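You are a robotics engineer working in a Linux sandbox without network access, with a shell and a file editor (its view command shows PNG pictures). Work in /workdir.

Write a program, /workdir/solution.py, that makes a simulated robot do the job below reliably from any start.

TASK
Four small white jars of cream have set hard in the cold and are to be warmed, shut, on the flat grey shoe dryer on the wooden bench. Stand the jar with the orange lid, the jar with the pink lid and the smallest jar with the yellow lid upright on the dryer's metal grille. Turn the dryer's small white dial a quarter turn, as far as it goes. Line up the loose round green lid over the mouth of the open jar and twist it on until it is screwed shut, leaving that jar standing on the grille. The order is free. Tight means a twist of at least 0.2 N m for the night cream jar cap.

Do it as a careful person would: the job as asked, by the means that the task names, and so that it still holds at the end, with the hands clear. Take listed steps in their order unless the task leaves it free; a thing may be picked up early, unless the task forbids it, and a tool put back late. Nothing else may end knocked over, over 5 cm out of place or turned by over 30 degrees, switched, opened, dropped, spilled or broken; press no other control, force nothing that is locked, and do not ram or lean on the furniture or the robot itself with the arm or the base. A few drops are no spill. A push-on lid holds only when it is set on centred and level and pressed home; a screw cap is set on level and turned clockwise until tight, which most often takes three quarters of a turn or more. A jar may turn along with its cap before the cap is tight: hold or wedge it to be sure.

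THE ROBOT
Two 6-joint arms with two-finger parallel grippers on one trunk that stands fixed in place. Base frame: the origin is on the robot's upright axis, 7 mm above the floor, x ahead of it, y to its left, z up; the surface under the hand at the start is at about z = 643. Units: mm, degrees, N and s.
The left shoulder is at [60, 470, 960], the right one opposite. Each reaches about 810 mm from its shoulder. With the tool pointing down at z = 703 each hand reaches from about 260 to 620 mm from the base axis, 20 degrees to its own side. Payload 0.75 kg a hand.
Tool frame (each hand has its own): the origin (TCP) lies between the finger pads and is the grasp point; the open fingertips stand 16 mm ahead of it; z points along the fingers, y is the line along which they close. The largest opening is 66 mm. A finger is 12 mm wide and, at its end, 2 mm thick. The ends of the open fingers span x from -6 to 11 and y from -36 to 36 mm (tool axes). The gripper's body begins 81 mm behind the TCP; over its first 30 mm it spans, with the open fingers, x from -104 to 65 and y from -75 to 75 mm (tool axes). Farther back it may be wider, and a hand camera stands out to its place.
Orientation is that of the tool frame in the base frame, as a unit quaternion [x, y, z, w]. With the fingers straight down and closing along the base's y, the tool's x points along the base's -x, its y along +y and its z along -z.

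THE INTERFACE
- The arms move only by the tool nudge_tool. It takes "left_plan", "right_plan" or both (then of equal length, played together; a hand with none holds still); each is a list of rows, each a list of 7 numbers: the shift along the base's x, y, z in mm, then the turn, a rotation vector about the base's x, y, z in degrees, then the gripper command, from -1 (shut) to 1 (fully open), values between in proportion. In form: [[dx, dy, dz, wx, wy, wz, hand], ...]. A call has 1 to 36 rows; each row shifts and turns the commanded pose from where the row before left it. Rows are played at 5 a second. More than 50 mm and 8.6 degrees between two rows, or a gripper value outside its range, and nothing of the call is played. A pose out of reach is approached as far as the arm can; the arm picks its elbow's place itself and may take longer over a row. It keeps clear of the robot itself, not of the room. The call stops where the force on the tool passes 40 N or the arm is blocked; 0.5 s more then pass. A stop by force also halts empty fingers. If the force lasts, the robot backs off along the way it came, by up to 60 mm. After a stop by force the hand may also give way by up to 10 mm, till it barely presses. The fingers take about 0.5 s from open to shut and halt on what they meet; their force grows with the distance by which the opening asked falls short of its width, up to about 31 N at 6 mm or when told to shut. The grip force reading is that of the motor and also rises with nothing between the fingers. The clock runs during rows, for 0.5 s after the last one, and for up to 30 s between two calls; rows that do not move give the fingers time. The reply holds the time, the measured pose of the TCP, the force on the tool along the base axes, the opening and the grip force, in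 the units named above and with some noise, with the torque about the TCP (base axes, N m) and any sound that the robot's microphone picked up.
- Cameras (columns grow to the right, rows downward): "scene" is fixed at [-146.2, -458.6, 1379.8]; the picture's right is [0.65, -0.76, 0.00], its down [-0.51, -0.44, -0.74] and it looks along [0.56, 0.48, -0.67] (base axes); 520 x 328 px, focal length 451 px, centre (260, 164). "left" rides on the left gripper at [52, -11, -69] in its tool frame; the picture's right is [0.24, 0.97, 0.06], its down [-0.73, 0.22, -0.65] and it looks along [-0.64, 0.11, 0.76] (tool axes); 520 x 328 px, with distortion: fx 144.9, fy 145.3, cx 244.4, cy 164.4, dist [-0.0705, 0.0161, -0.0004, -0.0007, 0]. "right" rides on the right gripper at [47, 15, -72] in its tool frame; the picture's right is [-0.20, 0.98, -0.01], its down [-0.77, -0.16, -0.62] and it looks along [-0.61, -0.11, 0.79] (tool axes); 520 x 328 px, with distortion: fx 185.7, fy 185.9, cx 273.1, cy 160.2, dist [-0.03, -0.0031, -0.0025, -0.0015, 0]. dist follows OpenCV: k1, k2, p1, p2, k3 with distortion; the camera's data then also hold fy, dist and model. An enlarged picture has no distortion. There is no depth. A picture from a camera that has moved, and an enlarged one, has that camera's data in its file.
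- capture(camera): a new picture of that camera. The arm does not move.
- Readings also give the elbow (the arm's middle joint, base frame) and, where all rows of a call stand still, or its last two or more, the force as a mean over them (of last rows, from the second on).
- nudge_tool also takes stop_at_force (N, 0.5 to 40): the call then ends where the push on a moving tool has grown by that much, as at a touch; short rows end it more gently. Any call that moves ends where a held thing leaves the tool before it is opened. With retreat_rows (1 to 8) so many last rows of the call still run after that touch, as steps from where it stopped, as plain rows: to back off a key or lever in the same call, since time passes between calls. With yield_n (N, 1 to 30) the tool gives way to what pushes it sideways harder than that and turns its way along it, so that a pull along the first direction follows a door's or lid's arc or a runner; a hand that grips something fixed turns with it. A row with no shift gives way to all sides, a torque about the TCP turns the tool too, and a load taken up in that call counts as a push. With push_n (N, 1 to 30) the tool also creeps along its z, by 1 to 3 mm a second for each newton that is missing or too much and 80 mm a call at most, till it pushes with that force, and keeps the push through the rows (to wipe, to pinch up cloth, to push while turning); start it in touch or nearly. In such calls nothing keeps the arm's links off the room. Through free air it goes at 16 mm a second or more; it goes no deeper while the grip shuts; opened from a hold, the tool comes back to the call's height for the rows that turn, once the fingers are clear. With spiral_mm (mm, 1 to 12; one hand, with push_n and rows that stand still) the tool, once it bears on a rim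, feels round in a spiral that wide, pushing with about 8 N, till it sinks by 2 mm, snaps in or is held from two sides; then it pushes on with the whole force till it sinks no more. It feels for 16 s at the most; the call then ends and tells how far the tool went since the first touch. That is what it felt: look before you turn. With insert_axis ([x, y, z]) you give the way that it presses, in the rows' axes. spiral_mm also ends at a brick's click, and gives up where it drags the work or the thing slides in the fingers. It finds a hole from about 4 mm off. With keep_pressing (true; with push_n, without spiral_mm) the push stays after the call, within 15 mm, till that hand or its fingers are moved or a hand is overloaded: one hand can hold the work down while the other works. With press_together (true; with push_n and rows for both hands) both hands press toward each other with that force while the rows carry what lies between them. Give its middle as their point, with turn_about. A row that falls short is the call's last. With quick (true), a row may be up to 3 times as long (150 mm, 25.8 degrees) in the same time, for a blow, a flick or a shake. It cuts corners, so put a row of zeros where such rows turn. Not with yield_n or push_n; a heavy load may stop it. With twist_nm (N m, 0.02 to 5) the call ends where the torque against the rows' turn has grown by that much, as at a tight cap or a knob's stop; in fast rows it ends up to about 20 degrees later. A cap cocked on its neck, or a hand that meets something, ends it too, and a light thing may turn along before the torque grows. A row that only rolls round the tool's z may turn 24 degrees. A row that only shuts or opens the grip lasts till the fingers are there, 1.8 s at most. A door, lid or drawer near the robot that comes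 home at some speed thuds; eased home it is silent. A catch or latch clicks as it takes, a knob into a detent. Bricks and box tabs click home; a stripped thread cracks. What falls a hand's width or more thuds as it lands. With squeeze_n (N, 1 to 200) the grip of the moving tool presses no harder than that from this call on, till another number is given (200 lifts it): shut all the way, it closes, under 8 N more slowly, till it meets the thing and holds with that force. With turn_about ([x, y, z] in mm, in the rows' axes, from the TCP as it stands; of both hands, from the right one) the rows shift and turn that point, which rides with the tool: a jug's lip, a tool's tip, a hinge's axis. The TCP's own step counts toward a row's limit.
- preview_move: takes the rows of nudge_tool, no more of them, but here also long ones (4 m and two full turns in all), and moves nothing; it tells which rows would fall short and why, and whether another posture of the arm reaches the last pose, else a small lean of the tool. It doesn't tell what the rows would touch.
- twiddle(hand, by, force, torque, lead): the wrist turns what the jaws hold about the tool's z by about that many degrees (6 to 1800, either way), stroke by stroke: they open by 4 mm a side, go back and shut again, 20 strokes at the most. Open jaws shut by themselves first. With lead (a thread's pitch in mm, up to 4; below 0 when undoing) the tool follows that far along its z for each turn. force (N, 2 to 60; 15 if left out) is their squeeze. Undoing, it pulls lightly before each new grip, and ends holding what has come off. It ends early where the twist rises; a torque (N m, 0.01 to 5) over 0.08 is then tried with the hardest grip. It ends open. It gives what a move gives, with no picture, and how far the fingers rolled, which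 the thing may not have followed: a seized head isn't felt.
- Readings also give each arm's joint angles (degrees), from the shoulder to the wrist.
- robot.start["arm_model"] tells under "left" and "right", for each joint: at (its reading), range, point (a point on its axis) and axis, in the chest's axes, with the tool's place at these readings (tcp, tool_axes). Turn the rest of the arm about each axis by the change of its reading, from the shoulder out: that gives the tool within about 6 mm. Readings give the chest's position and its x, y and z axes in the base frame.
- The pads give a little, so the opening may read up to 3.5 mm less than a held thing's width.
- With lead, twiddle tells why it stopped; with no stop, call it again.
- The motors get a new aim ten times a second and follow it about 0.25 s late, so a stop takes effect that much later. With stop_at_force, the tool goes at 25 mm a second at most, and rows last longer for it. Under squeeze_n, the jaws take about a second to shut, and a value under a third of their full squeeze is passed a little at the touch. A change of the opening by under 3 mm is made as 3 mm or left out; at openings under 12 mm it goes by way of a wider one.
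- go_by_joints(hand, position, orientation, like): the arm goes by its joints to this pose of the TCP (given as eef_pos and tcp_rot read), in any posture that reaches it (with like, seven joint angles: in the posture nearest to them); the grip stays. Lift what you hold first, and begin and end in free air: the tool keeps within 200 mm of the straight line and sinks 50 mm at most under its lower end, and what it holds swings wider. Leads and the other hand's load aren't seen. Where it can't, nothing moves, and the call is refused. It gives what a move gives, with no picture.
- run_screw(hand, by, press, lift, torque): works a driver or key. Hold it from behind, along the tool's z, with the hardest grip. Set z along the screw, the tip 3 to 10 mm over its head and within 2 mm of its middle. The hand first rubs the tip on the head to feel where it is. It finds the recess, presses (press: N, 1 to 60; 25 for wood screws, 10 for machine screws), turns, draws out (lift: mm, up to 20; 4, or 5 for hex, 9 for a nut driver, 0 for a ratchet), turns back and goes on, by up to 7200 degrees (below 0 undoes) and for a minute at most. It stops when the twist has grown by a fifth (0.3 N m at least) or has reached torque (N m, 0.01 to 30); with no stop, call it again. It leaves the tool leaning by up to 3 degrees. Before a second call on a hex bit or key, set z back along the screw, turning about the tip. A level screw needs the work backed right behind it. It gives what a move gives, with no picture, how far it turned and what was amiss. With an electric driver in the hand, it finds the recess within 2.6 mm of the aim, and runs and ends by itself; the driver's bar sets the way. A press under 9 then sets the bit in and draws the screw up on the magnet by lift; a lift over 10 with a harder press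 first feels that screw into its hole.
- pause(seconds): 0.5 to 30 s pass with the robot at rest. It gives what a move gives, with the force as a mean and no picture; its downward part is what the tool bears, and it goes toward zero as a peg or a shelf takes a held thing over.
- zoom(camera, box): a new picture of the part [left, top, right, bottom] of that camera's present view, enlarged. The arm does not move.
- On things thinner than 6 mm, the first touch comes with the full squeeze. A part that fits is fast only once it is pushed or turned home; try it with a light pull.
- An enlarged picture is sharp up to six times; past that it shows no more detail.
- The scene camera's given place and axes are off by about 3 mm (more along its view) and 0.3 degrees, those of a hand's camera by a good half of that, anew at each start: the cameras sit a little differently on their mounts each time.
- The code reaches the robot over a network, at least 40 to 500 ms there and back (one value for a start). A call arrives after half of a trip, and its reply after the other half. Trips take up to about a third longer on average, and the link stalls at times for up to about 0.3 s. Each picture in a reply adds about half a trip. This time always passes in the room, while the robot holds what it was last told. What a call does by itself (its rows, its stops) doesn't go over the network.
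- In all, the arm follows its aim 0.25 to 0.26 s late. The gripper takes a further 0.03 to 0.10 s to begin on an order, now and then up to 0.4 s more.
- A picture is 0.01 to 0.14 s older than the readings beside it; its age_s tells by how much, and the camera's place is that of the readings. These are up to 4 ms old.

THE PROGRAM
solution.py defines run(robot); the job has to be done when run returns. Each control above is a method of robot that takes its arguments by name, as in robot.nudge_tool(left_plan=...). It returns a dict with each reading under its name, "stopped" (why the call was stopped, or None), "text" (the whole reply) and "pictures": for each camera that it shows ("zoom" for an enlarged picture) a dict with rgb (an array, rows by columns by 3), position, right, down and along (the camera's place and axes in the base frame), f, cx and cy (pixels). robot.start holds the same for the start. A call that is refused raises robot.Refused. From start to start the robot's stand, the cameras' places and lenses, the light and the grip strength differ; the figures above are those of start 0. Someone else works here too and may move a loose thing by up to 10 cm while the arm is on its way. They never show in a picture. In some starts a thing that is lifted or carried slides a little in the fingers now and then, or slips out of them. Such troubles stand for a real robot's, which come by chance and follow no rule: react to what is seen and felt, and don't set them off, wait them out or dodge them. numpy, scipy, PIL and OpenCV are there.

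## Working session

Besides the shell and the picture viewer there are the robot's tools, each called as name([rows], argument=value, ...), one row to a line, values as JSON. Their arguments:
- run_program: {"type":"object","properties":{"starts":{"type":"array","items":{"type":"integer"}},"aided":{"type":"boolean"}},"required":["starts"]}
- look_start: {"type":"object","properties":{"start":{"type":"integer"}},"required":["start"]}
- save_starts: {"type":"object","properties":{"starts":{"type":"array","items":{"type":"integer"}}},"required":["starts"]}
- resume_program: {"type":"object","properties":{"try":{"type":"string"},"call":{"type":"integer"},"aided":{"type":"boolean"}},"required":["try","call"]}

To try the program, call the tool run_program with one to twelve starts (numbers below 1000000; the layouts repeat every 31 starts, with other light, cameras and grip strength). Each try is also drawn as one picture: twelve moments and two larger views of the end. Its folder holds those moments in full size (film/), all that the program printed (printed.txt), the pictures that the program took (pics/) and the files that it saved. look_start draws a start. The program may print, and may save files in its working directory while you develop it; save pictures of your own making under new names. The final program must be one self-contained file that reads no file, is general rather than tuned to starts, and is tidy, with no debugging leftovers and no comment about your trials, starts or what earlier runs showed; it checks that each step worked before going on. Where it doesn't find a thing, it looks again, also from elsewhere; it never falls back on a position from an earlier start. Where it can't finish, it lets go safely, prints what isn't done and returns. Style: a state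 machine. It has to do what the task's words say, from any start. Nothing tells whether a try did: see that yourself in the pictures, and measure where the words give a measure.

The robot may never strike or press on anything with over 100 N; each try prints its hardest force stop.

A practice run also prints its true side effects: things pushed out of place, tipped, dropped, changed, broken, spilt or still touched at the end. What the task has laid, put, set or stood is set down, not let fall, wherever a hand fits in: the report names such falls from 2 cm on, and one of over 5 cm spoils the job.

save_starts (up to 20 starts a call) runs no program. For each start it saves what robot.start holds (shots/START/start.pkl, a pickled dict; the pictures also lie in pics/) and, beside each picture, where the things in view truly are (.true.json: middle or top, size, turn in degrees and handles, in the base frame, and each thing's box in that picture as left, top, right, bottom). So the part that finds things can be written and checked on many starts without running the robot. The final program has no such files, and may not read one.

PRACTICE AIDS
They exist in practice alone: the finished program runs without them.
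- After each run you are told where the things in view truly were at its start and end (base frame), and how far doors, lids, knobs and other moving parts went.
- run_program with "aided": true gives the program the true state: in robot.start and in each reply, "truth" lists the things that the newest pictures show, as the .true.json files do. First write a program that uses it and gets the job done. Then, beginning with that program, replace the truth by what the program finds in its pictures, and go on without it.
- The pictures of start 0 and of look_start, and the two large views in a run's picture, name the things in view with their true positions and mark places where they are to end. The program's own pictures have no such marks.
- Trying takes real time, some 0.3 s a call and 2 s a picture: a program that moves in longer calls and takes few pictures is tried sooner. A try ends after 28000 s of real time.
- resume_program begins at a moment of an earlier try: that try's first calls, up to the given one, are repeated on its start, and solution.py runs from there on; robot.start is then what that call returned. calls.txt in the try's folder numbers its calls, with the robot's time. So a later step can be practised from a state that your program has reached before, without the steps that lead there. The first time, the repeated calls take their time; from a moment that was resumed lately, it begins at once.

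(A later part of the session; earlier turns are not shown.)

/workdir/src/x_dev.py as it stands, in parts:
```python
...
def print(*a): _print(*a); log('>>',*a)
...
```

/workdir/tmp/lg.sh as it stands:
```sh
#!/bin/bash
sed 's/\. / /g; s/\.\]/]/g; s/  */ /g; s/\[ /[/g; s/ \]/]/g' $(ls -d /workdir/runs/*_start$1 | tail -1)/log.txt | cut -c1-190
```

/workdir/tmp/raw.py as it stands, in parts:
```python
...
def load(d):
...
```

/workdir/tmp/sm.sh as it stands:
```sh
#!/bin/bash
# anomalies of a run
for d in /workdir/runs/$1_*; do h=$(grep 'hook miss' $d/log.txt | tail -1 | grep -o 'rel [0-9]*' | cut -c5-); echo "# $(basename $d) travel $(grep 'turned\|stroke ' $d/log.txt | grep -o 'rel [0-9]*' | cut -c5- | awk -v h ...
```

run_program(starts=[13,21,24,25,26,27,28,29,30], aided=true)

```text
start 13: the program ran to its end; ended at 373 s after 263 calls; force stops 1, the hardest at 40 N; side effects: none; picture: runs/035_start13/film.png
truly, at the start (base frame, mm): chest rub jar middle [606.0, 418.0, 681.0], turned -137.0 degrees; shoe dryer grille top [458.0, 699.0, 706.0], turned -40.0 degrees; lip balm jar middle [681.0, 490.0, 670.0], turned -120.0 degrees; face cream jar middle [236.0, 742.0, 680.0], turned -129.0 degrees; shoe dryer dial middle [527.0, 495.0, 755.0], turned to 0.0 degrees (shut 0.0, open 90.0); night cream jar middle [335.0, 679.0, 733.0], turned -130.0 degrees; night cream jar cap middle [465.0, 568.0, 712.0], turned -130.0 degrees; chest rub jar cap middle [606.0, 418.0, 704.0], turned -137.0 degrees; shoe dryer middle [485.0, 676.0, 701.0], turned -40.0 degrees; face cream jar cap middle [236.0, 742.0, 702.0], turned -129.0 degrees; lip balm jar cap middle [681.0, 490.0, 682.0], turned -120.0 degrees
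truly, at the end (base frame, mm): chest rub jar middle [488.0, 641.0, 731.0], turned -110.0 degrees; shoe dryer grille top [458.0, 699.0, 706.0], turned -40.0 degrees; lip balm jar middle [539.0, 731.0, 720.0], turned -93.0 degrees; face cream jar middle [422.0, 750.0, 730.0], turned 168.0 degrees; shoe dryer dial middle [527.0, 495.0, 755.0], turned to 90.0 degrees (shut 0.0, open 90.0); night cream jar middle [324.0, 671.0, 733.0], turned 107.0 degrees; night cream jar cap middle [324.0, 671.0, 758.0], turned -28.0 degrees; chest rub jar cap middle [488.0, 641.0, 754.0], turned -110.0 degrees
truly, parts that move: shoe dryer dial turns from 0 (shut) to 90 (open) degrees: 0 at the start, 0 to 90 on the way, 90 at the end; shoe polisher switch slides from 0 (shut) to 12 (open) mm: -0 at the start, -0 to -0 on the way, -0 at the end; polisher brush turns from 0 (shut) to 360 (open) degrees: 0 at the start, 0 to 0 on the way, 0 at the end
the lid takes a twist of 0.35 N m
STAND_JAR: stopped in row 5 (left hand): the held thing left the tool; the commanded pose is now the measured one
RECOVER: the jar with the pink lid has slipped out
TAKE_JAR: stopped in row 5 (left hand): the force on the tool passed its limit at 40 N (the readings are from after the stop); the commanded pose is now the measured one
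the dial stands at 90 degrees

start 21: the program ran to its end; ended at 344 s after 271 calls; force stops 0; side effects: none; picture: runs/035_start21/film.png
truly, at the start (base frame, mm): chest rub jar middle [317.0, -428.0, 666.0], turned 173.0 degrees; shoe dryer grille top [469.0, -149.0, 690.0], turned -94.0 degrees; lip balm jar middle [426.0, -444.0, 655.0], turned 174.0 degrees; face cream jar middle [373.0, 48.0, 665.0], turned 178.0 degrees; shoe dryer dial middle [347.0, -326.0, 740.0], turned to 0.0 degrees (shut 0.0, open 90.0); night cream jar middle [380.0, -63.0, 717.0], turned 176.0 degrees; chest rub jar cap middle [317.0, -428.0, 689.0], turned 173.0 degrees; lip balm jar cap middle [426.0, -444.0, 667.0], turned 174.0 degrees; night cream jar cap middle [368.0, -233.0, 696.0], turned 176.0 degrees; face cream jar cap middle [373.0, 48.0, 687.0], turned 178.0 degrees; shoe polisher switch middle [347.0, -612.0, 730.0], slid to -0.0 (shut 0.0, open 12.0); shoe dryer middle [467.0, -184.0, 685.0], turned -94.0 degrees; shoe dryer plug middle [674.0, -443.0, 840.0], turned -94.0 degrees; shoe polisher middle [417.0, -717.0, 740.0], turned -94.0 degrees; shoe dryer cord middle [650.0, -426.0, 696.0]; polisher brush middle [412.0, -791.0, 775.0], turned to 0.0 degrees (shut 0.0, open 360.0)
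truly, at the end (base frame, mm): chest rub jar middle [441.0, -206.0, 716.0], turned 138.0 degrees; shoe dryer grille top [469.0, -149.0, 690.0], turned -94.0 degrees; lip balm jar middle [537.0, -235.0, 705.0], turned -154.0 degrees; face cream jar middle [492.0, -51.0, 715.0], turned -118.0 degrees; shoe dryer dial middle [347.0, -326.0, 740.0], turned to 90.0 degrees (shut 0.0, open 90.0); night cream jar middle [380.0, -55.0, 717.0], turned 48.0 degrees; shoe polisher switch middle [347.0, -612.0, 730.0], slid to -0.0 (shut 0.0, open 12.0); shoe polisher middle [417.0, -717.0, 740.0], turned -94.0 degrees; chest rub jar cap middle [441.0, -206.0, 739.0], turned 138.0 degrees; polisher brush middle [412.0, -791.0, 775.0], turned to 0.0 degrees (shut 0.0, open 360.0); shoe dryer plug middle [674.0, -443.0, 840.0], turned -94.0 degrees; lip balm jar cap middle [537.0, -235.0, 717.0], turned -154.0 degrees
truly, parts that move: shoe dryer dial turns from 0 (shut) to 90 (open) degrees: 0 at the start, 0 to 90 on the way, 90 at the end; shoe polisher switch slides from 0 (shut) to 12 (open) mm: -0 at the start, -0 to -0 on the way, -0 at the end; polisher brush turns from 0 (shut) to 360 (open) degrees: 0 at the start, 0 to 0 on the way, 0 at the end
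the lid takes a twist of 0.31 N m
the dial stands at 89 degrees

start 24: the program ran to its end; ended at 362 s after 314 calls; force stops 0; side effects: none; picture: runs/035_start24/film.png
truly, at the start (base frame, mm): chest rub jar middle [332.0, -359.0, 666.0], turned -162.0 degrees; shoe dryer grille top [448.0, -55.0, 690.0], turned -86.0 degrees; lip balm jar middle [468.0, -350.0, 655.0], turned 165.0 degrees; face cream jar middle [318.0, 130.0, 665.0], turned -177.0 degrees; shoe dryer dial middle [351.0, -247.0, 740.0], turned to 0.0 degrees (shut 0.0, open 90.0); night cream jar middle [347.0, 18.0, 718.0], turned -176.0 degrees; face cream jar cap middle [318.0, 130.0, 687.0], turned -177.0 degrees; chest rub jar cap middle [332.0, -359.0, 689.0], turned -162.0 degrees; shoe polisher switch middle [390.0, -530.0, 730.0], slid to -0.0 (shut 0.0, open 12.0); lip balm jar cap middle [468.0, -350.0, 667.0], turned 165.0 degrees; night cream jar cap middle [360.0, -151.0, 697.0], turned -176.0 degrees; shoe dryer middle [450.0, -90.0, 685.0], turned -86.0 degrees; shoe polisher middle [474.0, -625.0, 740.0], turned -86.0 degrees; shoe dryer plug middle [690.0, -318.0, 840.0], turned -86.0 degrees; rubber duck middle [588.0, 141.0, 678.0], turned -176.0 degrees; shoe dryer cord middle [664.0, -304.0, 697.0]
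truly, at the end (base frame, mm): chest rub jar middle [407.0, -127.0, 716.0], turned 160.0 degrees; shoe dryer grille top [448.0, -55.0, 690.0], turned -86.0 degrees; lip balm jar middle [511.0, -154.0, 705.0], turned 174.0 degrees; face cream jar middle [457.0, 43.0, 715.0], turned -131.0 degrees; shoe dryer dial middle [351.0, -247.0, 740.0], turned to 90.0 degrees (shut 0.0, open 90.0); night cream jar middle [336.0, 19.0, 718.0], turned 67.0 degrees; chest rub jar cap middle [407.0, -127.0, 739.0], turned 160.0 degrees; night cream jar cap middle [336.0, 19.0, 742.0], turned -87.0 degrees; shoe polisher switch middle [390.0, -530.0, 730.0], slid to -0.0 (shut 0.0, open 12.0); face cream jar cap middle [457.0, 43.0, 737.0], turned -131.0 degrees
truly, parts that move: shoe dryer dial turns from 0 (shut) to 90 (open) degrees: 0 at the start, 0 to 90 on the way, 90 at the end; shoe polisher switch slides from 0 (shut) to 12 (open) mm: -0 at the start, -0 to -0 on the way, -0 at the end; polisher brush turns from 0 (shut) to 360 (open) degrees: 0 at the start, 0 to 0 on the way, 0 at the end
the lid takes a twist of 0.31 N m
the dial stands at 89 degrees

start 25: the program ran to its end; ended at 342 s after 295 calls; force stops 1, the hardest at 40 N; side effects: none; picture: runs/035_start25/film.png
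truly, at the start (base frame, mm): chest rub jar middle [336.0, -448.0, 675.0], turned -175.0 degrees; shoe dryer grille top [462.0, -135.0, 699.0], turned -88.0 degrees; lip balm jar middle [462.0, -436.0, 664.0], turned -165.0 degrees; face cream jar middle [333.0, 56.0, 674.0], turned 178.0 degrees; shoe dryer dial middle [357.0, -323.0, 749.0], turned to 0.0 degrees (shut 0.0, open 90.0); night cream jar middle [365.0, -58.0, 726.0], turned -178.0 degrees; chest rub jar cap middle [336.0, -448.0, 698.0], turned -175.0 degrees; shoe polisher switch middle [382.0, -608.0, 739.0], slid to -0.0 (shut 0.0, open 12.0); lip balm jar cap middle [462.0, -436.0, 676.0], turned -165.0 degrees; shoe polisher middle [462.0, -705.0, 749.0], turned -88.0 degrees; face cream jar cap middle [333.0, 56.0, 696.0], turned 178.0 degrees; night cream jar cap middle [369.0, -228.0, 706.0], turned -178.0 degrees; shoe dryer plug middle [692.0, -409.0, 849.0], turned -88.0 degrees; polisher brush middle [464.0, -780.0, 784.0], turned to 0.0 degrees (shut 0.0, open 360.0); shoe dryer middle [463.0, -170.0, 694.0], turned -88.0 degrees; shoe dryer cord middle [667.0, -394.0, 705.0]
truly, at the end (base frame, mm): chest rub jar middle [437.0, -195.0, 725.0], turned -143.0 degrees; shoe dryer grille top [461.0, -135.0, 699.0], turned -89.0 degrees; lip balm jar middle [541.0, -212.0, 714.0], turned -143.0 degrees; face cream jar middle [476.0, -72.0, 724.0], turned 151.0 degrees; shoe dryer dial middle [356.0, -323.0, 749.0], turned to 90.0 degrees (shut 0.0, open 90.0); night cream jar middle [369.0, -46.0, 726.0], turned 70.0 degrees; night cream jar cap middle [369.0, -46.0, 751.0], turned -86.0 degrees; chest rub jar cap middle [437.0, -195.0, 748.0], turned -143.0 degrees
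truly, parts that move: shoe dryer dial turns from 0 (shut) to 90 (open) degrees: 0 at the start, 0 to 90 on the way, 90 at the end; shoe polisher switch slides from 0 (shut) to 12 (open) mm: -0 at the start, -0 to -0 on the way, -0 at the end; polisher brush turns from 0 (shut) to 360 (open) degrees: 0 at the start, 0 to 0 on the way, 0 at the end
the lid takes a twist of 0.33 N m
STAND_JAR: stopped in row 5 (right hand): the held thing left the tool; the commanded pose is now the measured one
RECOVER: the jar with the pink lid has slipped out
TAKE_JAR: stopped in row 4 (right hand): the force on the tool passed its limit at 40 N (the readings are from after the stop); the commanded pose is now the measured one
the dial stands at 91 degrees

start 26: the program ran to its end; ended at 374 s after 289 calls; force stops 0; side effects: none; picture: runs/035_start26/film.png
truly, at the start (base frame, mm): chest rub jar middle [396.0, -373.0, 671.0], turned -160.0 degrees; shoe dryer grille top [509.0, -80.0, 695.0], turned -88.0 degrees; lip balm jar middle [499.0, -372.0, 660.0], turned -168.0 degrees; face cream jar middle [384.0, 108.0, 670.0], turned 178.0 degrees; shoe dryer dial middle [406.0, -269.0, 745.0], turned to 0.0 degrees (shut 0.0, open 90.0); night cream jar middle [412.0, -4.0, 722.0], turned -178.0 degrees; chest rub jar cap middle [396.0, -373.0, 694.0], turned -160.0 degrees; face cream jar cap middle [384.0, 108.0, 692.0], turned 178.0 degrees; night cream jar cap middle [418.0, -173.0, 702.0], turned -178.0 degrees; lip balm jar cap middle [499.0, -372.0, 672.0], turned -168.0 degrees; shoe polisher switch middle [434.0, -553.0, 735.0], slid to -0.0 (shut 0.0, open 12.0); shoe polisher middle [515.0, -650.0, 745.0], turned -88.0 degrees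; shoe dryer plug middle [742.0, -352.0, 845.0], turned -88.0 degrees; shoe dryer middle [511.0, -115.0, 690.0], turned -88.0 degrees; rubber duck middle [619.0, 113.0, 683.0], turned 157.0 degrees; shoe dryer cord middle [717.0, -337.0, 701.0]
truly, at the end (base frame, mm): chest rub jar middle [487.0, -139.0, 721.0], turned 172.0 degrees; shoe dryer grille top [509.0, -80.0, 695.0], turned -88.0 degrees; lip balm jar middle [409.0, -181.0, 710.0], turned -161.0 degrees; face cream jar middle [521.0, 20.0, 720.0], turned -127.0 degrees; shoe dryer dial middle [406.0, -269.0, 745.0], turned to 90.0 degrees (shut 0.0, open 90.0); night cream jar middle [420.0, -3.0, 722.0], turned 56.0 degrees; lip balm jar cap middle [409.0, -181.0, 722.0], turned -161.0 degrees
truly, parts that move: shoe dryer dial turns from 0 (shut) to 90 (open) degrees: 0 at the start, 0 to 90 on the way, 90 at the end; shoe polisher switch slides from 0 (shut) to 12 (open) mm: -0 at the start, -0 to -0 on the way, -0 at the end; polisher brush turns from 0 (shut) to 360 (open) degrees: -0 at the start, -0 to -0 on the way, -0 at the end
the lid takes a twist of 0.33 N m
the dial stands at 90 degrees

start 27: the program ran to its end; ended at 323 s after 231 calls; force stops 0; side effects: none; picture: runs/035_start27/film.png
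truly, at the start (base frame, mm): chest rub jar middle [275.0, -586.0, 679.0], turned 144.0 degrees; shoe dryer grille top [562.0, -449.0, 703.0], turned -130.0 degrees; lip balm jar middle [367.0, -676.0, 668.0], turned 130.0 degrees; face cream jar middle [603.0, -233.0, 678.0], turned 144.0 degrees; shoe dryer dial middle [360.0, -521.0, 753.0], turned to 0.0 degrees (shut 0.0, open 90.0); night cream jar middle [540.0, -327.0, 730.0], turned 140.0 degrees; night cream jar cap middle [432.0, -458.0, 710.0], turned 140.0 degrees; chest rub jar cap middle [275.0, -586.0, 702.0], turned 144.0 degrees; shoe dryer middle [540.0, -476.0, 698.0], turned -130.0 degrees; lip balm jar cap middle [367.0, -676.0, 680.0], turned 130.0 degrees; face cream jar cap middle [603.0, -233.0, 700.0], turned 144.0 degrees
truly, at the end (base frame, mm): chest rub jar middle [505.0, -479.0, 729.0], turned 112.0 degrees; shoe dryer grille top [562.0, -449.0, 703.0], turned -130.0 degrees; face cream jar middle [583.0, -414.0, 728.0], turned -134.0 degrees; shoe dryer dial middle [360.0, -521.0, 753.0], turned to 90.0 degrees (shut 0.0, open 90.0); night cream jar middle [541.0, -314.0, 730.0], turned 16.0 degrees; chest rub jar cap middle [505.0, -479.0, 752.0], turned 112.0 degrees; night cream jar cap middle [541.0, -314.0, 755.0], turned -138.0 degrees; face cream jar cap middle [583.0, -414.0, 750.0], turned -134.0 degrees; shoe dryer middle [540.0, -476.0, 698.0], turned -130.0 degrees
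truly, parts that move: shoe dryer dial turns from 0 (shut) to 90 (open) degrees: 0 at the start, 0 to 90 on the way, 90 at the end; polisher brush turns from 0 (shut) to 360 (open) degrees: 0 at the start, 0 to 0 on the way, 0 at the end
the lid takes a twist of 0.29 N m
the dial stands at 90 degrees

start 28: the program ran to its end; ended at 371 s after 289 calls; force stops 0; side effects: none; picture: runs/035_start28/film.png
truly, at the start (base frame, mm): chest rub jar middle [360.0, -384.0, 668.0], turned -172.0 degrees; shoe dryer grille top [453.0, -69.0, 693.0], turned -86.0 degrees; lip balm jar middle [468.0, -365.0, 657.0], turned 166.0 degrees; face cream jar middle [325.0, 116.0, 667.0], turned 179.0 degrees; shoe dryer dial middle [358.0, -262.0, 742.0], turned to 0.0 degrees (shut 0.0, open 90.0); night cream jar middle [352.0, 4.0, 720.0], turned -176.0 degrees; face cream jar cap middle [325.0, 116.0, 690.0], turned 179.0 degrees; chest rub jar cap middle [360.0, -384.0, 692.0], turned -172.0 degrees; night cream jar cap middle [365.0, -166.0, 699.0], turned -176.0 degrees; lip balm jar cap middle [468.0, -365.0, 670.0], turned 166.0 degrees; shoe dryer middle [456.0, -104.0, 688.0], turned -86.0 degrees; shoe polisher switch middle [398.0, -544.0, 733.0], slid to -0.0 (shut 0.0, open 12.0); shoe dryer plug middle [697.0, -331.0, 843.0], turned -86.0 degrees; shoe polisher middle [482.0, -638.0, 743.0], turned -86.0 degrees; shoe dryer cord middle [671.0, -317.0, 699.0]; rubber duck middle [628.0, 128.0, 681.0], turned -157.0 degrees
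truly, at the end (base frame, mm): chest rub jar middle [434.0, -130.0, 718.0], turned -145.0 degrees; shoe dryer grille top [453.0, -69.0, 693.0], turned -86.0 degrees; lip balm jar middle [355.0, -177.0, 707.0], turned -123.0 degrees; face cream jar middle [465.0, 30.0, 717.0], turned -132.0 degrees; shoe dryer dial middle [358.0, -262.0, 742.0], turned to 90.0 degrees (shut 0.0, open 90.0); night cream jar middle [339.0, -7.0, 720.0], turned 63.0 degrees; lip balm jar cap middle [355.0, -177.0, 720.0], turned -123.0 degrees; chest rub jar cap middle [434.0, -130.0, 742.0], turned -145.0 degrees; night cream jar cap middle [339.0, -7.0, 745.0], turned -104.0 degrees; shoe polisher switch middle [398.0, -544.0, 733.0], slid to -0.0 (shut 0.0, open 12.0); shoe dryer middle [456.0, -104.0, 688.0], turned -86.0 degrees
truly, parts that move: shoe dryer dial turns from 0 (shut) to 90 (open) degrees: 0 at the start, 0 to 90 on the way, 90 at the end; shoe polisher switch slides from 0 (shut) to 12 (open) mm: -0 at the start, -0 to -0 on the way, -0 at the end; polisher brush turns from 0 (shut) to 360 (open) degrees: -0 at the start, -0 to -0 on the way, -0 at the end
the lid takes a twist of 0.34 N m
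the dial stands at 90 degrees

start 29: the program ran to its end; ended at 343 s after 265 calls; force stops 0; side effects: none; picture: runs/035_start29/film.png
truly, at the start (base frame, mm): chest rub jar middle [351.0, -446.0, 667.0], turned 161.0 degrees; shoe dryer grille top [466.0, -143.0, 692.0], turned -90.0 degrees; lip balm jar middle [459.0, -430.0, 656.0], turned -161.0 degrees; face cream jar middle [363.0, 46.0, 666.0], turned 166.0 degrees; shoe dryer dial middle [357.0, -329.0, 741.0], turned to 0.0 degrees (shut 0.0, open 90.0); night cream jar middle [370.0, -64.0, 719.0], turned -180.0 degrees; face cream jar cap middle [363.0, 46.0, 688.0], turned 166.0 degrees; chest rub jar cap middle [351.0, -446.0, 690.0], turned 161.0 degrees; night cream jar cap middle [371.0, -234.0, 698.0], turned -180.0 degrees; lip balm jar cap middle [459.0, -430.0, 668.0], turned -161.0 degrees; shoe polisher switch middle [378.0, -614.0, 732.0], slid to -0.0 (shut 0.0, open 12.0); shoe dryer middle [466.0, -178.0, 687.0], turned -90.0 degrees; rubber duck middle [618.0, 43.0, 679.0], turned -180.0 degrees; shoe dryer plug middle [691.0, -421.0, 842.0], turned -90.0 degrees; shoe polisher middle [455.0, -713.0, 742.0], turned -90.0 degrees; shoe dryer cord middle [666.0, -406.0, 698.0]
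truly, at the end (base frame, mm): chest rub jar middle [441.0, -202.0, 717.0], turned -170.0 degrees; shoe dryer grille top [465.0, -143.0, 692.0], turned -90.0 degrees; lip balm jar middle [543.0, -221.0, 706.0], turned 151.0 degrees; face cream jar middle [479.0, -34.0, 716.0], turned -149.0 degrees; shoe dryer dial middle [357.0, -329.0, 741.0], turned to 90.0 degrees (shut 0.0, open 90.0); night cream jar middle [370.0, -60.0, 719.0], turned 57.0 degrees; chest rub jar cap middle [441.0, -202.0, 740.0], turned -170.0 degrees; night cream jar cap middle [370.0, -60.0, 744.0], turned -117.0 degrees; shoe dryer middle [466.0, -178.0, 687.0], turned -90.0 degrees
truly, parts that move: shoe dryer dial turns from 0 (shut) to 90 (open) degrees: 0 at the start, 0 to 90 on the way, 90 at the end; shoe polisher switch slides from 0 (shut) to 12 (open) mm: -0 at the start, -0 to -0 on the way, -0 at the end; polisher brush turns from 0 (shut) to 360 (open) degrees: 0 at the start, 0 to 0 on the way, 0 at the end
the lid takes a twist of 0.29 N m
the dial stands at 90 degrees

start 30: the program ran to its end; ended at 868 s after 612 calls; force stops 0; side effects: jar tipped; jar was dropped, not set down; chest rub jar was let fall 5 cm into its place; picture: runs/035_start30/film.png
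truly, at the start (base frame, mm): chest rub jar middle [388.0, -384.0, 668.0], turned 180.0 degrees; shoe dryer grille top [506.0, -91.0, 693.0], turned -90.0 degrees; lip balm jar middle [495.0, -406.0, 657.0], turned 168.0 degrees; face cream jar middle [382.0, 98.0, 667.0], turned -167.0 degrees; shoe dryer dial middle [398.0, -277.0, 742.0], turned to 0.0 degrees (shut 0.0, open 90.0); night cream jar middle [411.0, -12.0, 720.0], turned -180.0 degrees; chest rub jar cap middle [388.0, -384.0, 691.0], turned 180.0 degrees; night cream jar cap middle [412.0, -182.0, 699.0], turned -180.0 degrees; face cream jar cap middle [382.0, 98.0, 689.0], turned -167.0 degrees; lip balm jar cap middle [495.0, -406.0, 669.0], turned 168.0 degrees; shoe dryer middle [507.0, -126.0, 688.0], turned -90.0 degrees; shoe polisher switch middle [418.0, -562.0, 733.0], slid to -0.0 (shut 0.0, open 12.0); shoe dryer plug middle [732.0, -369.0, 843.0], turned -90.0 degrees; shoe polisher middle [496.0, -661.0, 743.0], turned -90.0 degrees; shoe dryer cord middle [707.0, -354.0, 699.0]; rubber duck middle [659.0, 95.0, 680.0], turned -180.0 degrees
truly, at the end (base frame, mm): chest rub jar middle [349.0, -374.0, 667.0], turned -114.0 degrees; shoe dryer grille top [506.0, -91.0, 693.0], turned -90.0 degrees; lip balm jar middle [500.0, -150.0, 707.0], turned 166.0 degrees; face cream jar middle [501.0, 7.0, 717.0], turned -124.0 degrees; shoe dryer dial middle [398.0, -277.0, 742.0], turned to 90.0 degrees (shut 0.0, open 90.0); night cream jar middle [404.0, -40.0, 720.0], turned 55.0 degrees; chest rub jar cap middle [327.0, -367.0, 668.0], turned -114.0 degrees; night cream jar cap middle [404.0, -40.0, 745.0], turned -101.0 degrees; lip balm jar cap middle [500.0, -150.0, 719.0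], turned 166.0 degrees
truly, parts that move: shoe dryer dial turns from 0 (shut) to 90 (open) degrees: 0 at the start, 0 to 90 on the way, 90 at the end; shoe polisher switch slides from 0 (shut) to 12 (open) mm: -0 at the start, -0 to -0 on the way, -0 at the end; polisher brush turns from 0 (shut) to 360 (open) degrees: 0 at the start, 0 to 0 on the way, 0 at the end
the lid takes a twist of 0.36 N m
STAND_JAR: stopped in row 6 (right hand): the held thing left the tool; the commanded pose is now the measured one
RECOVER: the jar with the orange lid has slipped out
TAKE_JAR: the jar with the orange lid is not where it seemed to be
the dial stands at 90 degrees
TAKE_JAR: the jar with the orange lid is not to be seen
TAKE_JAR: the jar with the orange lid is not to be seen
TAKE_JAR: the jar with the orange lid is not where it seemed to be
Not done: stand the jar with the orange lid on the grille
```

```bash
cd /workdir; bash tmp/sm.sh 035; for d in runs/035_*; do grep -m1 noted $d/log.txt | grep -o 'e[0-9][0-9]*' | tr '\n' ' '; echo; done
```

```text
# 035_start13 travel 212 258 259  insp 0.92 0.99 0.94 0.97 
 STOP call 193 stopped in row 5 (left hand): the held thing left the tool; the commanded pose is now the measured one
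>> STAND_JAR: stopped in row 5 (left hand): the held thing left the tool; the commanded pose is now the measured one
>> RECOVER: the jar with the pink lid has slipped out
 STOP call 209 stopped in row 5 (left hand): the force on the tool passed its limit at 40 N (the readings are from after the stop)
>> TAKE_JAR: stopped in row 5 (left hand): the force on the tool passed its limit at 40 N (the readings are from after the stop); 
 MOVED face cream jar cap [-200. -90. 2.] to [-206. -120. 2.] tilt 0 call 210
# 035_start21 travel 208 255 260  insp 0.98 0.94 0.94 0.83 
# 035_start24 travel 223 257 259  insp 0.92 0.70 0.00 0.89 
# 035_start25 travel 214 260 261  insp 0.83 0.83 0.92 0.85 
 STOP call 203 stopped in row 5 (right hand): the held thing left the tool; the commanded pose is now the measured one
>> STAND_JAR: stopped in row 5 (right hand): the held thing left the tool; the commanded pose is now the measured one
>> RECOVER: the jar with the pink lid has slipped out
 MOVED face cream jar cap [-203. -129. -10.] to [-214. -124. -10.] tilt 0 call 225
 STOP call 227 stopped in row 4 (right hand): the force on the tool passed its limit at 40 N (the readings are from after the stop
>> TAKE_JAR: stopped in row 4 (right hand): the force on the tool passed its limit at 40 N (the readings are from after the stop);
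 MOVED face cream jar cap [-217. -123. -10.] to [-224. -145. -10.] tilt 0 call 228
# 035_start26 travel 235 258 260  insp 0.89 0.85 0.72 0.95 
# 035_start27 travel 215 257 257  insp 0.94 0.98 0.89 0.93 
# 035_start28 travel 232 258 261  insp 0.89 0.93 0.97 0.84 
 weak spot 0.14
 measure open FAILED true at [-79.9 -95.7 54. ]
# 035_start29 travel 212 257 259  insp 0.90 0.92 0.94 0.95 
 fit_mount failed
# 035_start30 travel 237 260 259  insp 0.42 0.88 0.85 0.97 
 STOP call 166 stopped in row 6 (right hand): the held thing left the tool; the commanded pose is now the measured one
>> STAND_JAR: stopped in row 6 (right hand): the held thing left the tool; the commanded pose is now the measured one
>> RECOVER: the jar with the orange lid has slipped out
 weak spot 0.21
 fit_lid failed orange
 measure orange FAILED true at [ 276. -180. -18.8]
 weak spot 0.23
 fit_lid failed orange
e0 e1 e4 e0 e1 
e12 e512 e4 e1 e1 
e4 e7 e1 e6 e1 
e1 e1 e3 e0 e1 
e2 e4 e3 e3 e2 
e3 e2 e0 e2 e1 
e10 e10 e1 e5 e64 
e9 e10 e1 e5 e3 
e2 e4 e3 e5 e2 
```

```bash
cd /workdir; for s in 13 25; do bash tmp/lg.sh $s | grep -B9 -A19 -m1 "STOP.*held thing" | cut -c1-130; echo; done; bash tmp/lg.sh 30 | grep -B9 -A12 -m1 "STOP.*held thing"| cut -c1-130; bash tmp/lg.sh 28 | head -24 | cut -c1-130
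```

```text
== CHECK_JAR call 174 t 239.7 cpu 9
== TAKE_JAR call 174 t 239.7 cpu 9
 plan left [-201 -113 -0] lean 0 q [-59 32 125 2 23 61] gap 21.0
 measure pink [-197.5 -112.2 3.2] err [0.2 -2.5 1]
 measure pink [-197.3 -112.8 2.6] err [0.4 -3 0.3]
 shut 57.1 grip 31.2
 load [3.2 0.1 -3] [0.2 0 -57] w 57.1 err [0.3 -3.1 -0.9]
== STAND_JAR call 192 t 262.0 cpu 9
 plan left [-59 17 60] lean 0 q [-38 38 92 2 50 1] gap 44.0
 STOP call 193 stopped in row 5 (left hand): the held thing left the tool; the commanded pose is now the measured one
>> STAND_JAR: stopped in row 5 (left hand): the held thing left the tool; the commanded pose is now the measured one
== RECOVER call 193 t 264.9 cpu 10
>> RECOVER: the jar with the pink lid has slipped out
== CHECK_JAR call 193 t 264.9 cpu 10
 noted greenJ[-83 -109]e2 orange[61 -25]e0 yellow[41 75]e1 pink[-195 -105]e4
== TAKE_JAR call 197 t 273.4 cpu 10
 plan left [-198 -104 -0] lean 0 q [-58 33 123 2 24 71] gap 24.0
 measure pink [-197.8 -105.6 3.1] err [1.4 -2.4 0.9]
 measure pink [-198.7 -106.1 3] err [0.5 -2.9 0.8]
 STOP call 209 stopped in row 5 (left hand): the force on the tool passed its limit at 40 N (the readings are from after the stop)
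>> TAKE_JAR: stopped in row 5 (left hand): the force on the tool passed its limit at 40 N (the readings are from after the stop); 
== RECOVER call 209 t 291.7 cpu 10
 MOVED face cream jar cap [-200 -90 2] to [-206 -120 2] tilt 0 call 210
== TURN_DIAL call 211 t 295.6 cpu 11
 plan left [184 -107 63] lean 0 q [-4 39 89 2 51 61] gap 7.0
 correct [0.6 0.7 0.4] [0.1 0.1 0.1]
 dial [-0.5 -0.8 -0.7] true 0.0
 shut 26.6 grip 12.4
 dial [-0.6 -0.8 -0.7] true 90.0

== CHECK_JAR call 186 t 216.9 cpu 8
== TAKE_JAR call 186 t 216.9 cpu 8
 plan right [-199 -125 1] lean 16 q [64 61 61 -1 41 -17] gap 16.0
 measure pink [-195.2 -125.3 4.3] err [0.2 -3 1]
 measure pink [-195.6 -125.4 3.6] err [-0.2 -3.2 0.4]
 shut 56.0 grip 32.9
 load [2.8 -0.2 -3] [-15.9 0.1 -54.7] w 56.0 err [-0 -2.4 -0.6]
== STAND_JAR call 202 t 233.2 cpu 9
 plan right [-63 16 61] lean 16 q [46 49 73 -5 41 -3] gap 32.0
 STOP call 203 stopped in row 5 (right hand): the held thing left the tool; the commanded pose is now the measured one
>> STAND_JAR: stopped in row 5 (right hand): the held thing left the tool; the commanded pose is now the measured one
== RECOVER call 203 t 235.3 cpu 9
>> RECOVER: the jar with the pink lid has slipped out
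== CHECK_JAR call 203 t 235.3 cpu 9
 noted greenJ[-91 -91]e1 orange[60 -26]e1 yellow[79 77]e1 pink[-198 -129]e4
== TAKE_JAR call 210 t 242.4 cpu 9
 plan right [-202 -128 1] lean 16 q [64 61 61 -1 42 -17] gap 19.0
 measure pink [-200.1 -129.1 4] err [-0.6 -4 0.8]
 measure pink [-199.8 -128.8 3.9] err [-0.3 -3.7 0.7]
 MOVED face cream jar cap [-203 -129 -10] to [-214 -124 -10] tilt 0 call 225
 STOP call 227 stopped in row 4 (right hand): the force on the tool passed its limit at 40 N (the readings are from after the stop
>> TAKE_JAR: stopped in row 4 (right hand): the force on the tool passed its limit at 40 N (the readings are from after the stop);
== RECOVER call 227 t 259.5 cpu 10
 MOVED face cream jar cap [-217 -123 -10] to [-224 -145 -10] tilt 0 call 228
== TURN_DIAL call 229 t 263.0 cpu 10
 plan right [182 -110 63] lean 0 q [29 22 125 -6 32 -63] gap 7.0
 correct [-1 -0 -0.4] [-0 -0.2 -0]
 dial [0.3 -1.1 -0.5] true 0.0
 shut 27.2 grip 13.0

== CHECK_JAR call 150 t 227.8 cpu 7
== TAKE_JAR call 150 t 227.8 cpu 7
 plan right [288 -119 2] lean 0 q [14 35 122 2 21 -48] gap 19.0
 measure orange [291.6 -122 4] err [-1.4 -3 -0.2]
 measure orange [291.9 -121.8 4.2] err [-1.1 -2.8 -0.1]
 shut 48.9 grip 32.9
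 load [2.2 -0.3 -4.7] [0 -0.4 -57] w 48.9 err [-1.1 -3 -1.3]
== STAND_JAR call 165 t 248.0 cpu 8
 plan right [59 -25 60] lean 0 q [37 50 71 2 57 2] gap 44.0
 STOP call 166 stopped in row 6 (right hand): the held thing left the tool; the commanded pose is now the measured one
>> STAND_JAR: stopped in row 6 (right hand): the held thing left the tool; the commanded pose is now the measured one
== RECOVER call 166 t 251.1 cpu 8
>> RECOVER: the jar with the orange lid has slipped out
== CHECK_JAR call 166 t 251.1 cpu 8
 noted greenJ[-52 -103]e1 orange[291 -198]e33 yellow[315 -15]e3 pink[-186 -126]e3
== TAKE_JAR call 170 t 255.9 cpu 8
 plan right [290 -195 1] lean 10 q [18 33 131 3 25 2] gap 21.0
 weak spot 0.21
 fit_lid failed orange
 measure orange FAILED true at [276 -180 -18.8]
 noted greenJ[-52 -103]e1 orange[-123 -198]e400 yellow[315 -15]e3 pink[-186 -126]e3
 noted greenJ[-52 -103]e1 orange[-123 -198]e400 yellow[-183 177]e532 pink[-186 -126]e3
== SURVEY call 0 t 0 cpu 0
 noted orange[318 -117]e10 yellow[306 -9]e10 pink[-192 -114]e1 green[96 -96]e5 open[-144 -99]e64
== BRING_NEAR call 7 t 6.6 cpu 1
 plan right [29 -51 110] lean 0 q [47 43 73 0 64 -0] gap 93.0
 agree -0.20 [-9.7 1.5 1.8]
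 agree 0.27 [10.3 2.7 1.8]
 correct [10.3 2.7 1.8] [0.5 2.2 -0]
 plan left [-141 -97 52] lean 8 q [53 42 90 0 40 -0] gap 34.0
 plan left [-96 -92 110] lean 0 q [55 47 66 0 67 -0] gap 42.0
 agree -0.32 [-12.4 -0.3 1.2]
 agree -0.12 [7.6 1 1.2]
 correct [7.6 1 1.2] [-0.3 -3.3 -0.3]
 correct [1.9 0.7 0.7] [-0.3 0.2 0.1]
 weak spot 0.14
 measure open FAILED true at [-79.9 -95.7 54]
 noted orange[318 -117]e10 yellow[306 -9]e10 pink[-192 -114]e1 green[96 -96]e5 open[-81 -93]e2
 noted orange[318 -117]e10 yellow[306 -9]e10 pink[-192 -114]e1 green[96 -96]e5 open[-81 -93]e2
 plan left [-78 -91 52] lean 8 q [56 52 70 2 53 -1] gap 34.0
 correct [-1.7 -0.3 -0.4] [0.2 -0.1 -0]
 measure open [-80.4 -95.8 54] err [-0.5 -0.2 -0]
 measure open [-79.6 -94.8 54.5] err [0.3 0.9 0.5]
 shut 52.8 grip 33.0
 load [2.3 0 -4.6] [-7.7 0.1 -56.5] w 52.8 err [0.5 0.6 0.2]
 plan left [-57 -105 60] lean 8 q [58 53 65 3 56 -1] gap 32.0
```

```bash
cd /workdir; python3 - <<'E'
import pickle,cv2,numpy as np,sys
es=[e for e in pickle.load(open('runs/035_start30/data.pkl','rb')) if e['tag'] in('note','weak')]
print([e['tag'][0] for e in es])
ims=[cv2.resize(np.ascontiguousarray(e['pic']['rgb'][...,::-1]),(520,328),interpolation=cv2.INTER_AREA) for e in es[1:4]]
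cv2.imwrite('tmp/g.png',np.hstack(ims))
T=es[2]['truth']
for k,v in T.items():
    if 'jar' in k or 'duck' in k: print(k,v.get('size'),v.get('tilt'))
print(T['chest rub jar'])
S=pickle.load(open('runs/035_start30/snap.pkl','rb')); print(S['start']['arm_model']['right']['range'])
E
```

```text
['n', 'n', 'w', 'n', 'n', 'w', 'n', 'n', 'w', 'n', 'n', 'w', 'n', 'n', 'w', 'n', 'n', 'w', 'n', 'n', 'w', 'n', 'n', 'n', 'n', 'n', 'n', 'w', 'n', 'n', 'n', 'n', 'n', 'n', 'n', 'n', 'n', 'n', 'w', 'n', 'n', 'w', 'n', 'n', 'w', 'n', 'n', 'n', 'n', 'n', 'n', 'w', 'n', 'n', 'n', 'n', 'n', 'n', 'n', 'n', 'n', 'n', 'w', 'n', 'n', 'w', 'n', 'n', 'w', 'n', 'n', 'w', 'n', 'n', 'n', 'n', 'n', 'n', 'w', 'n', 'n', 'n']
chest rub jar [48.0, 46.0, 51.0] 87
lip balm jar [36.0, 34.0, 29.0] 0
face cream jar [56.0, 53.0, 49.0] 0
night cream jar [54.0, 51.0, 54.0] 0
chest rub jar cap [50.0, 50.0, 13.0] 87
night cream jar cap [56.0, 56.0, 13.0] 0
face cream jar cap [58.0, 58.0, 13.0] 0
lip balm jar cap [38.0, 38.0, 13.0] 0
rubber duck [86.0, 68.0, 75.0] 0
{'name': 'chest rub jar', 'centre': [349.0, -374.0, 667.0], 'size': [48.0, 46.0, 51.0], 'yaw': -114.0, 'tilt': 87, 'foot_top_z': [636.0, 698.0]}
[[-175.0, 175.0], [-104.0, 70.0], [0.0, 0.0], [2.0, 178.0], [-175.0, 175.0], [-105.0, 126.0], [-175.0, 175.0]]
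```

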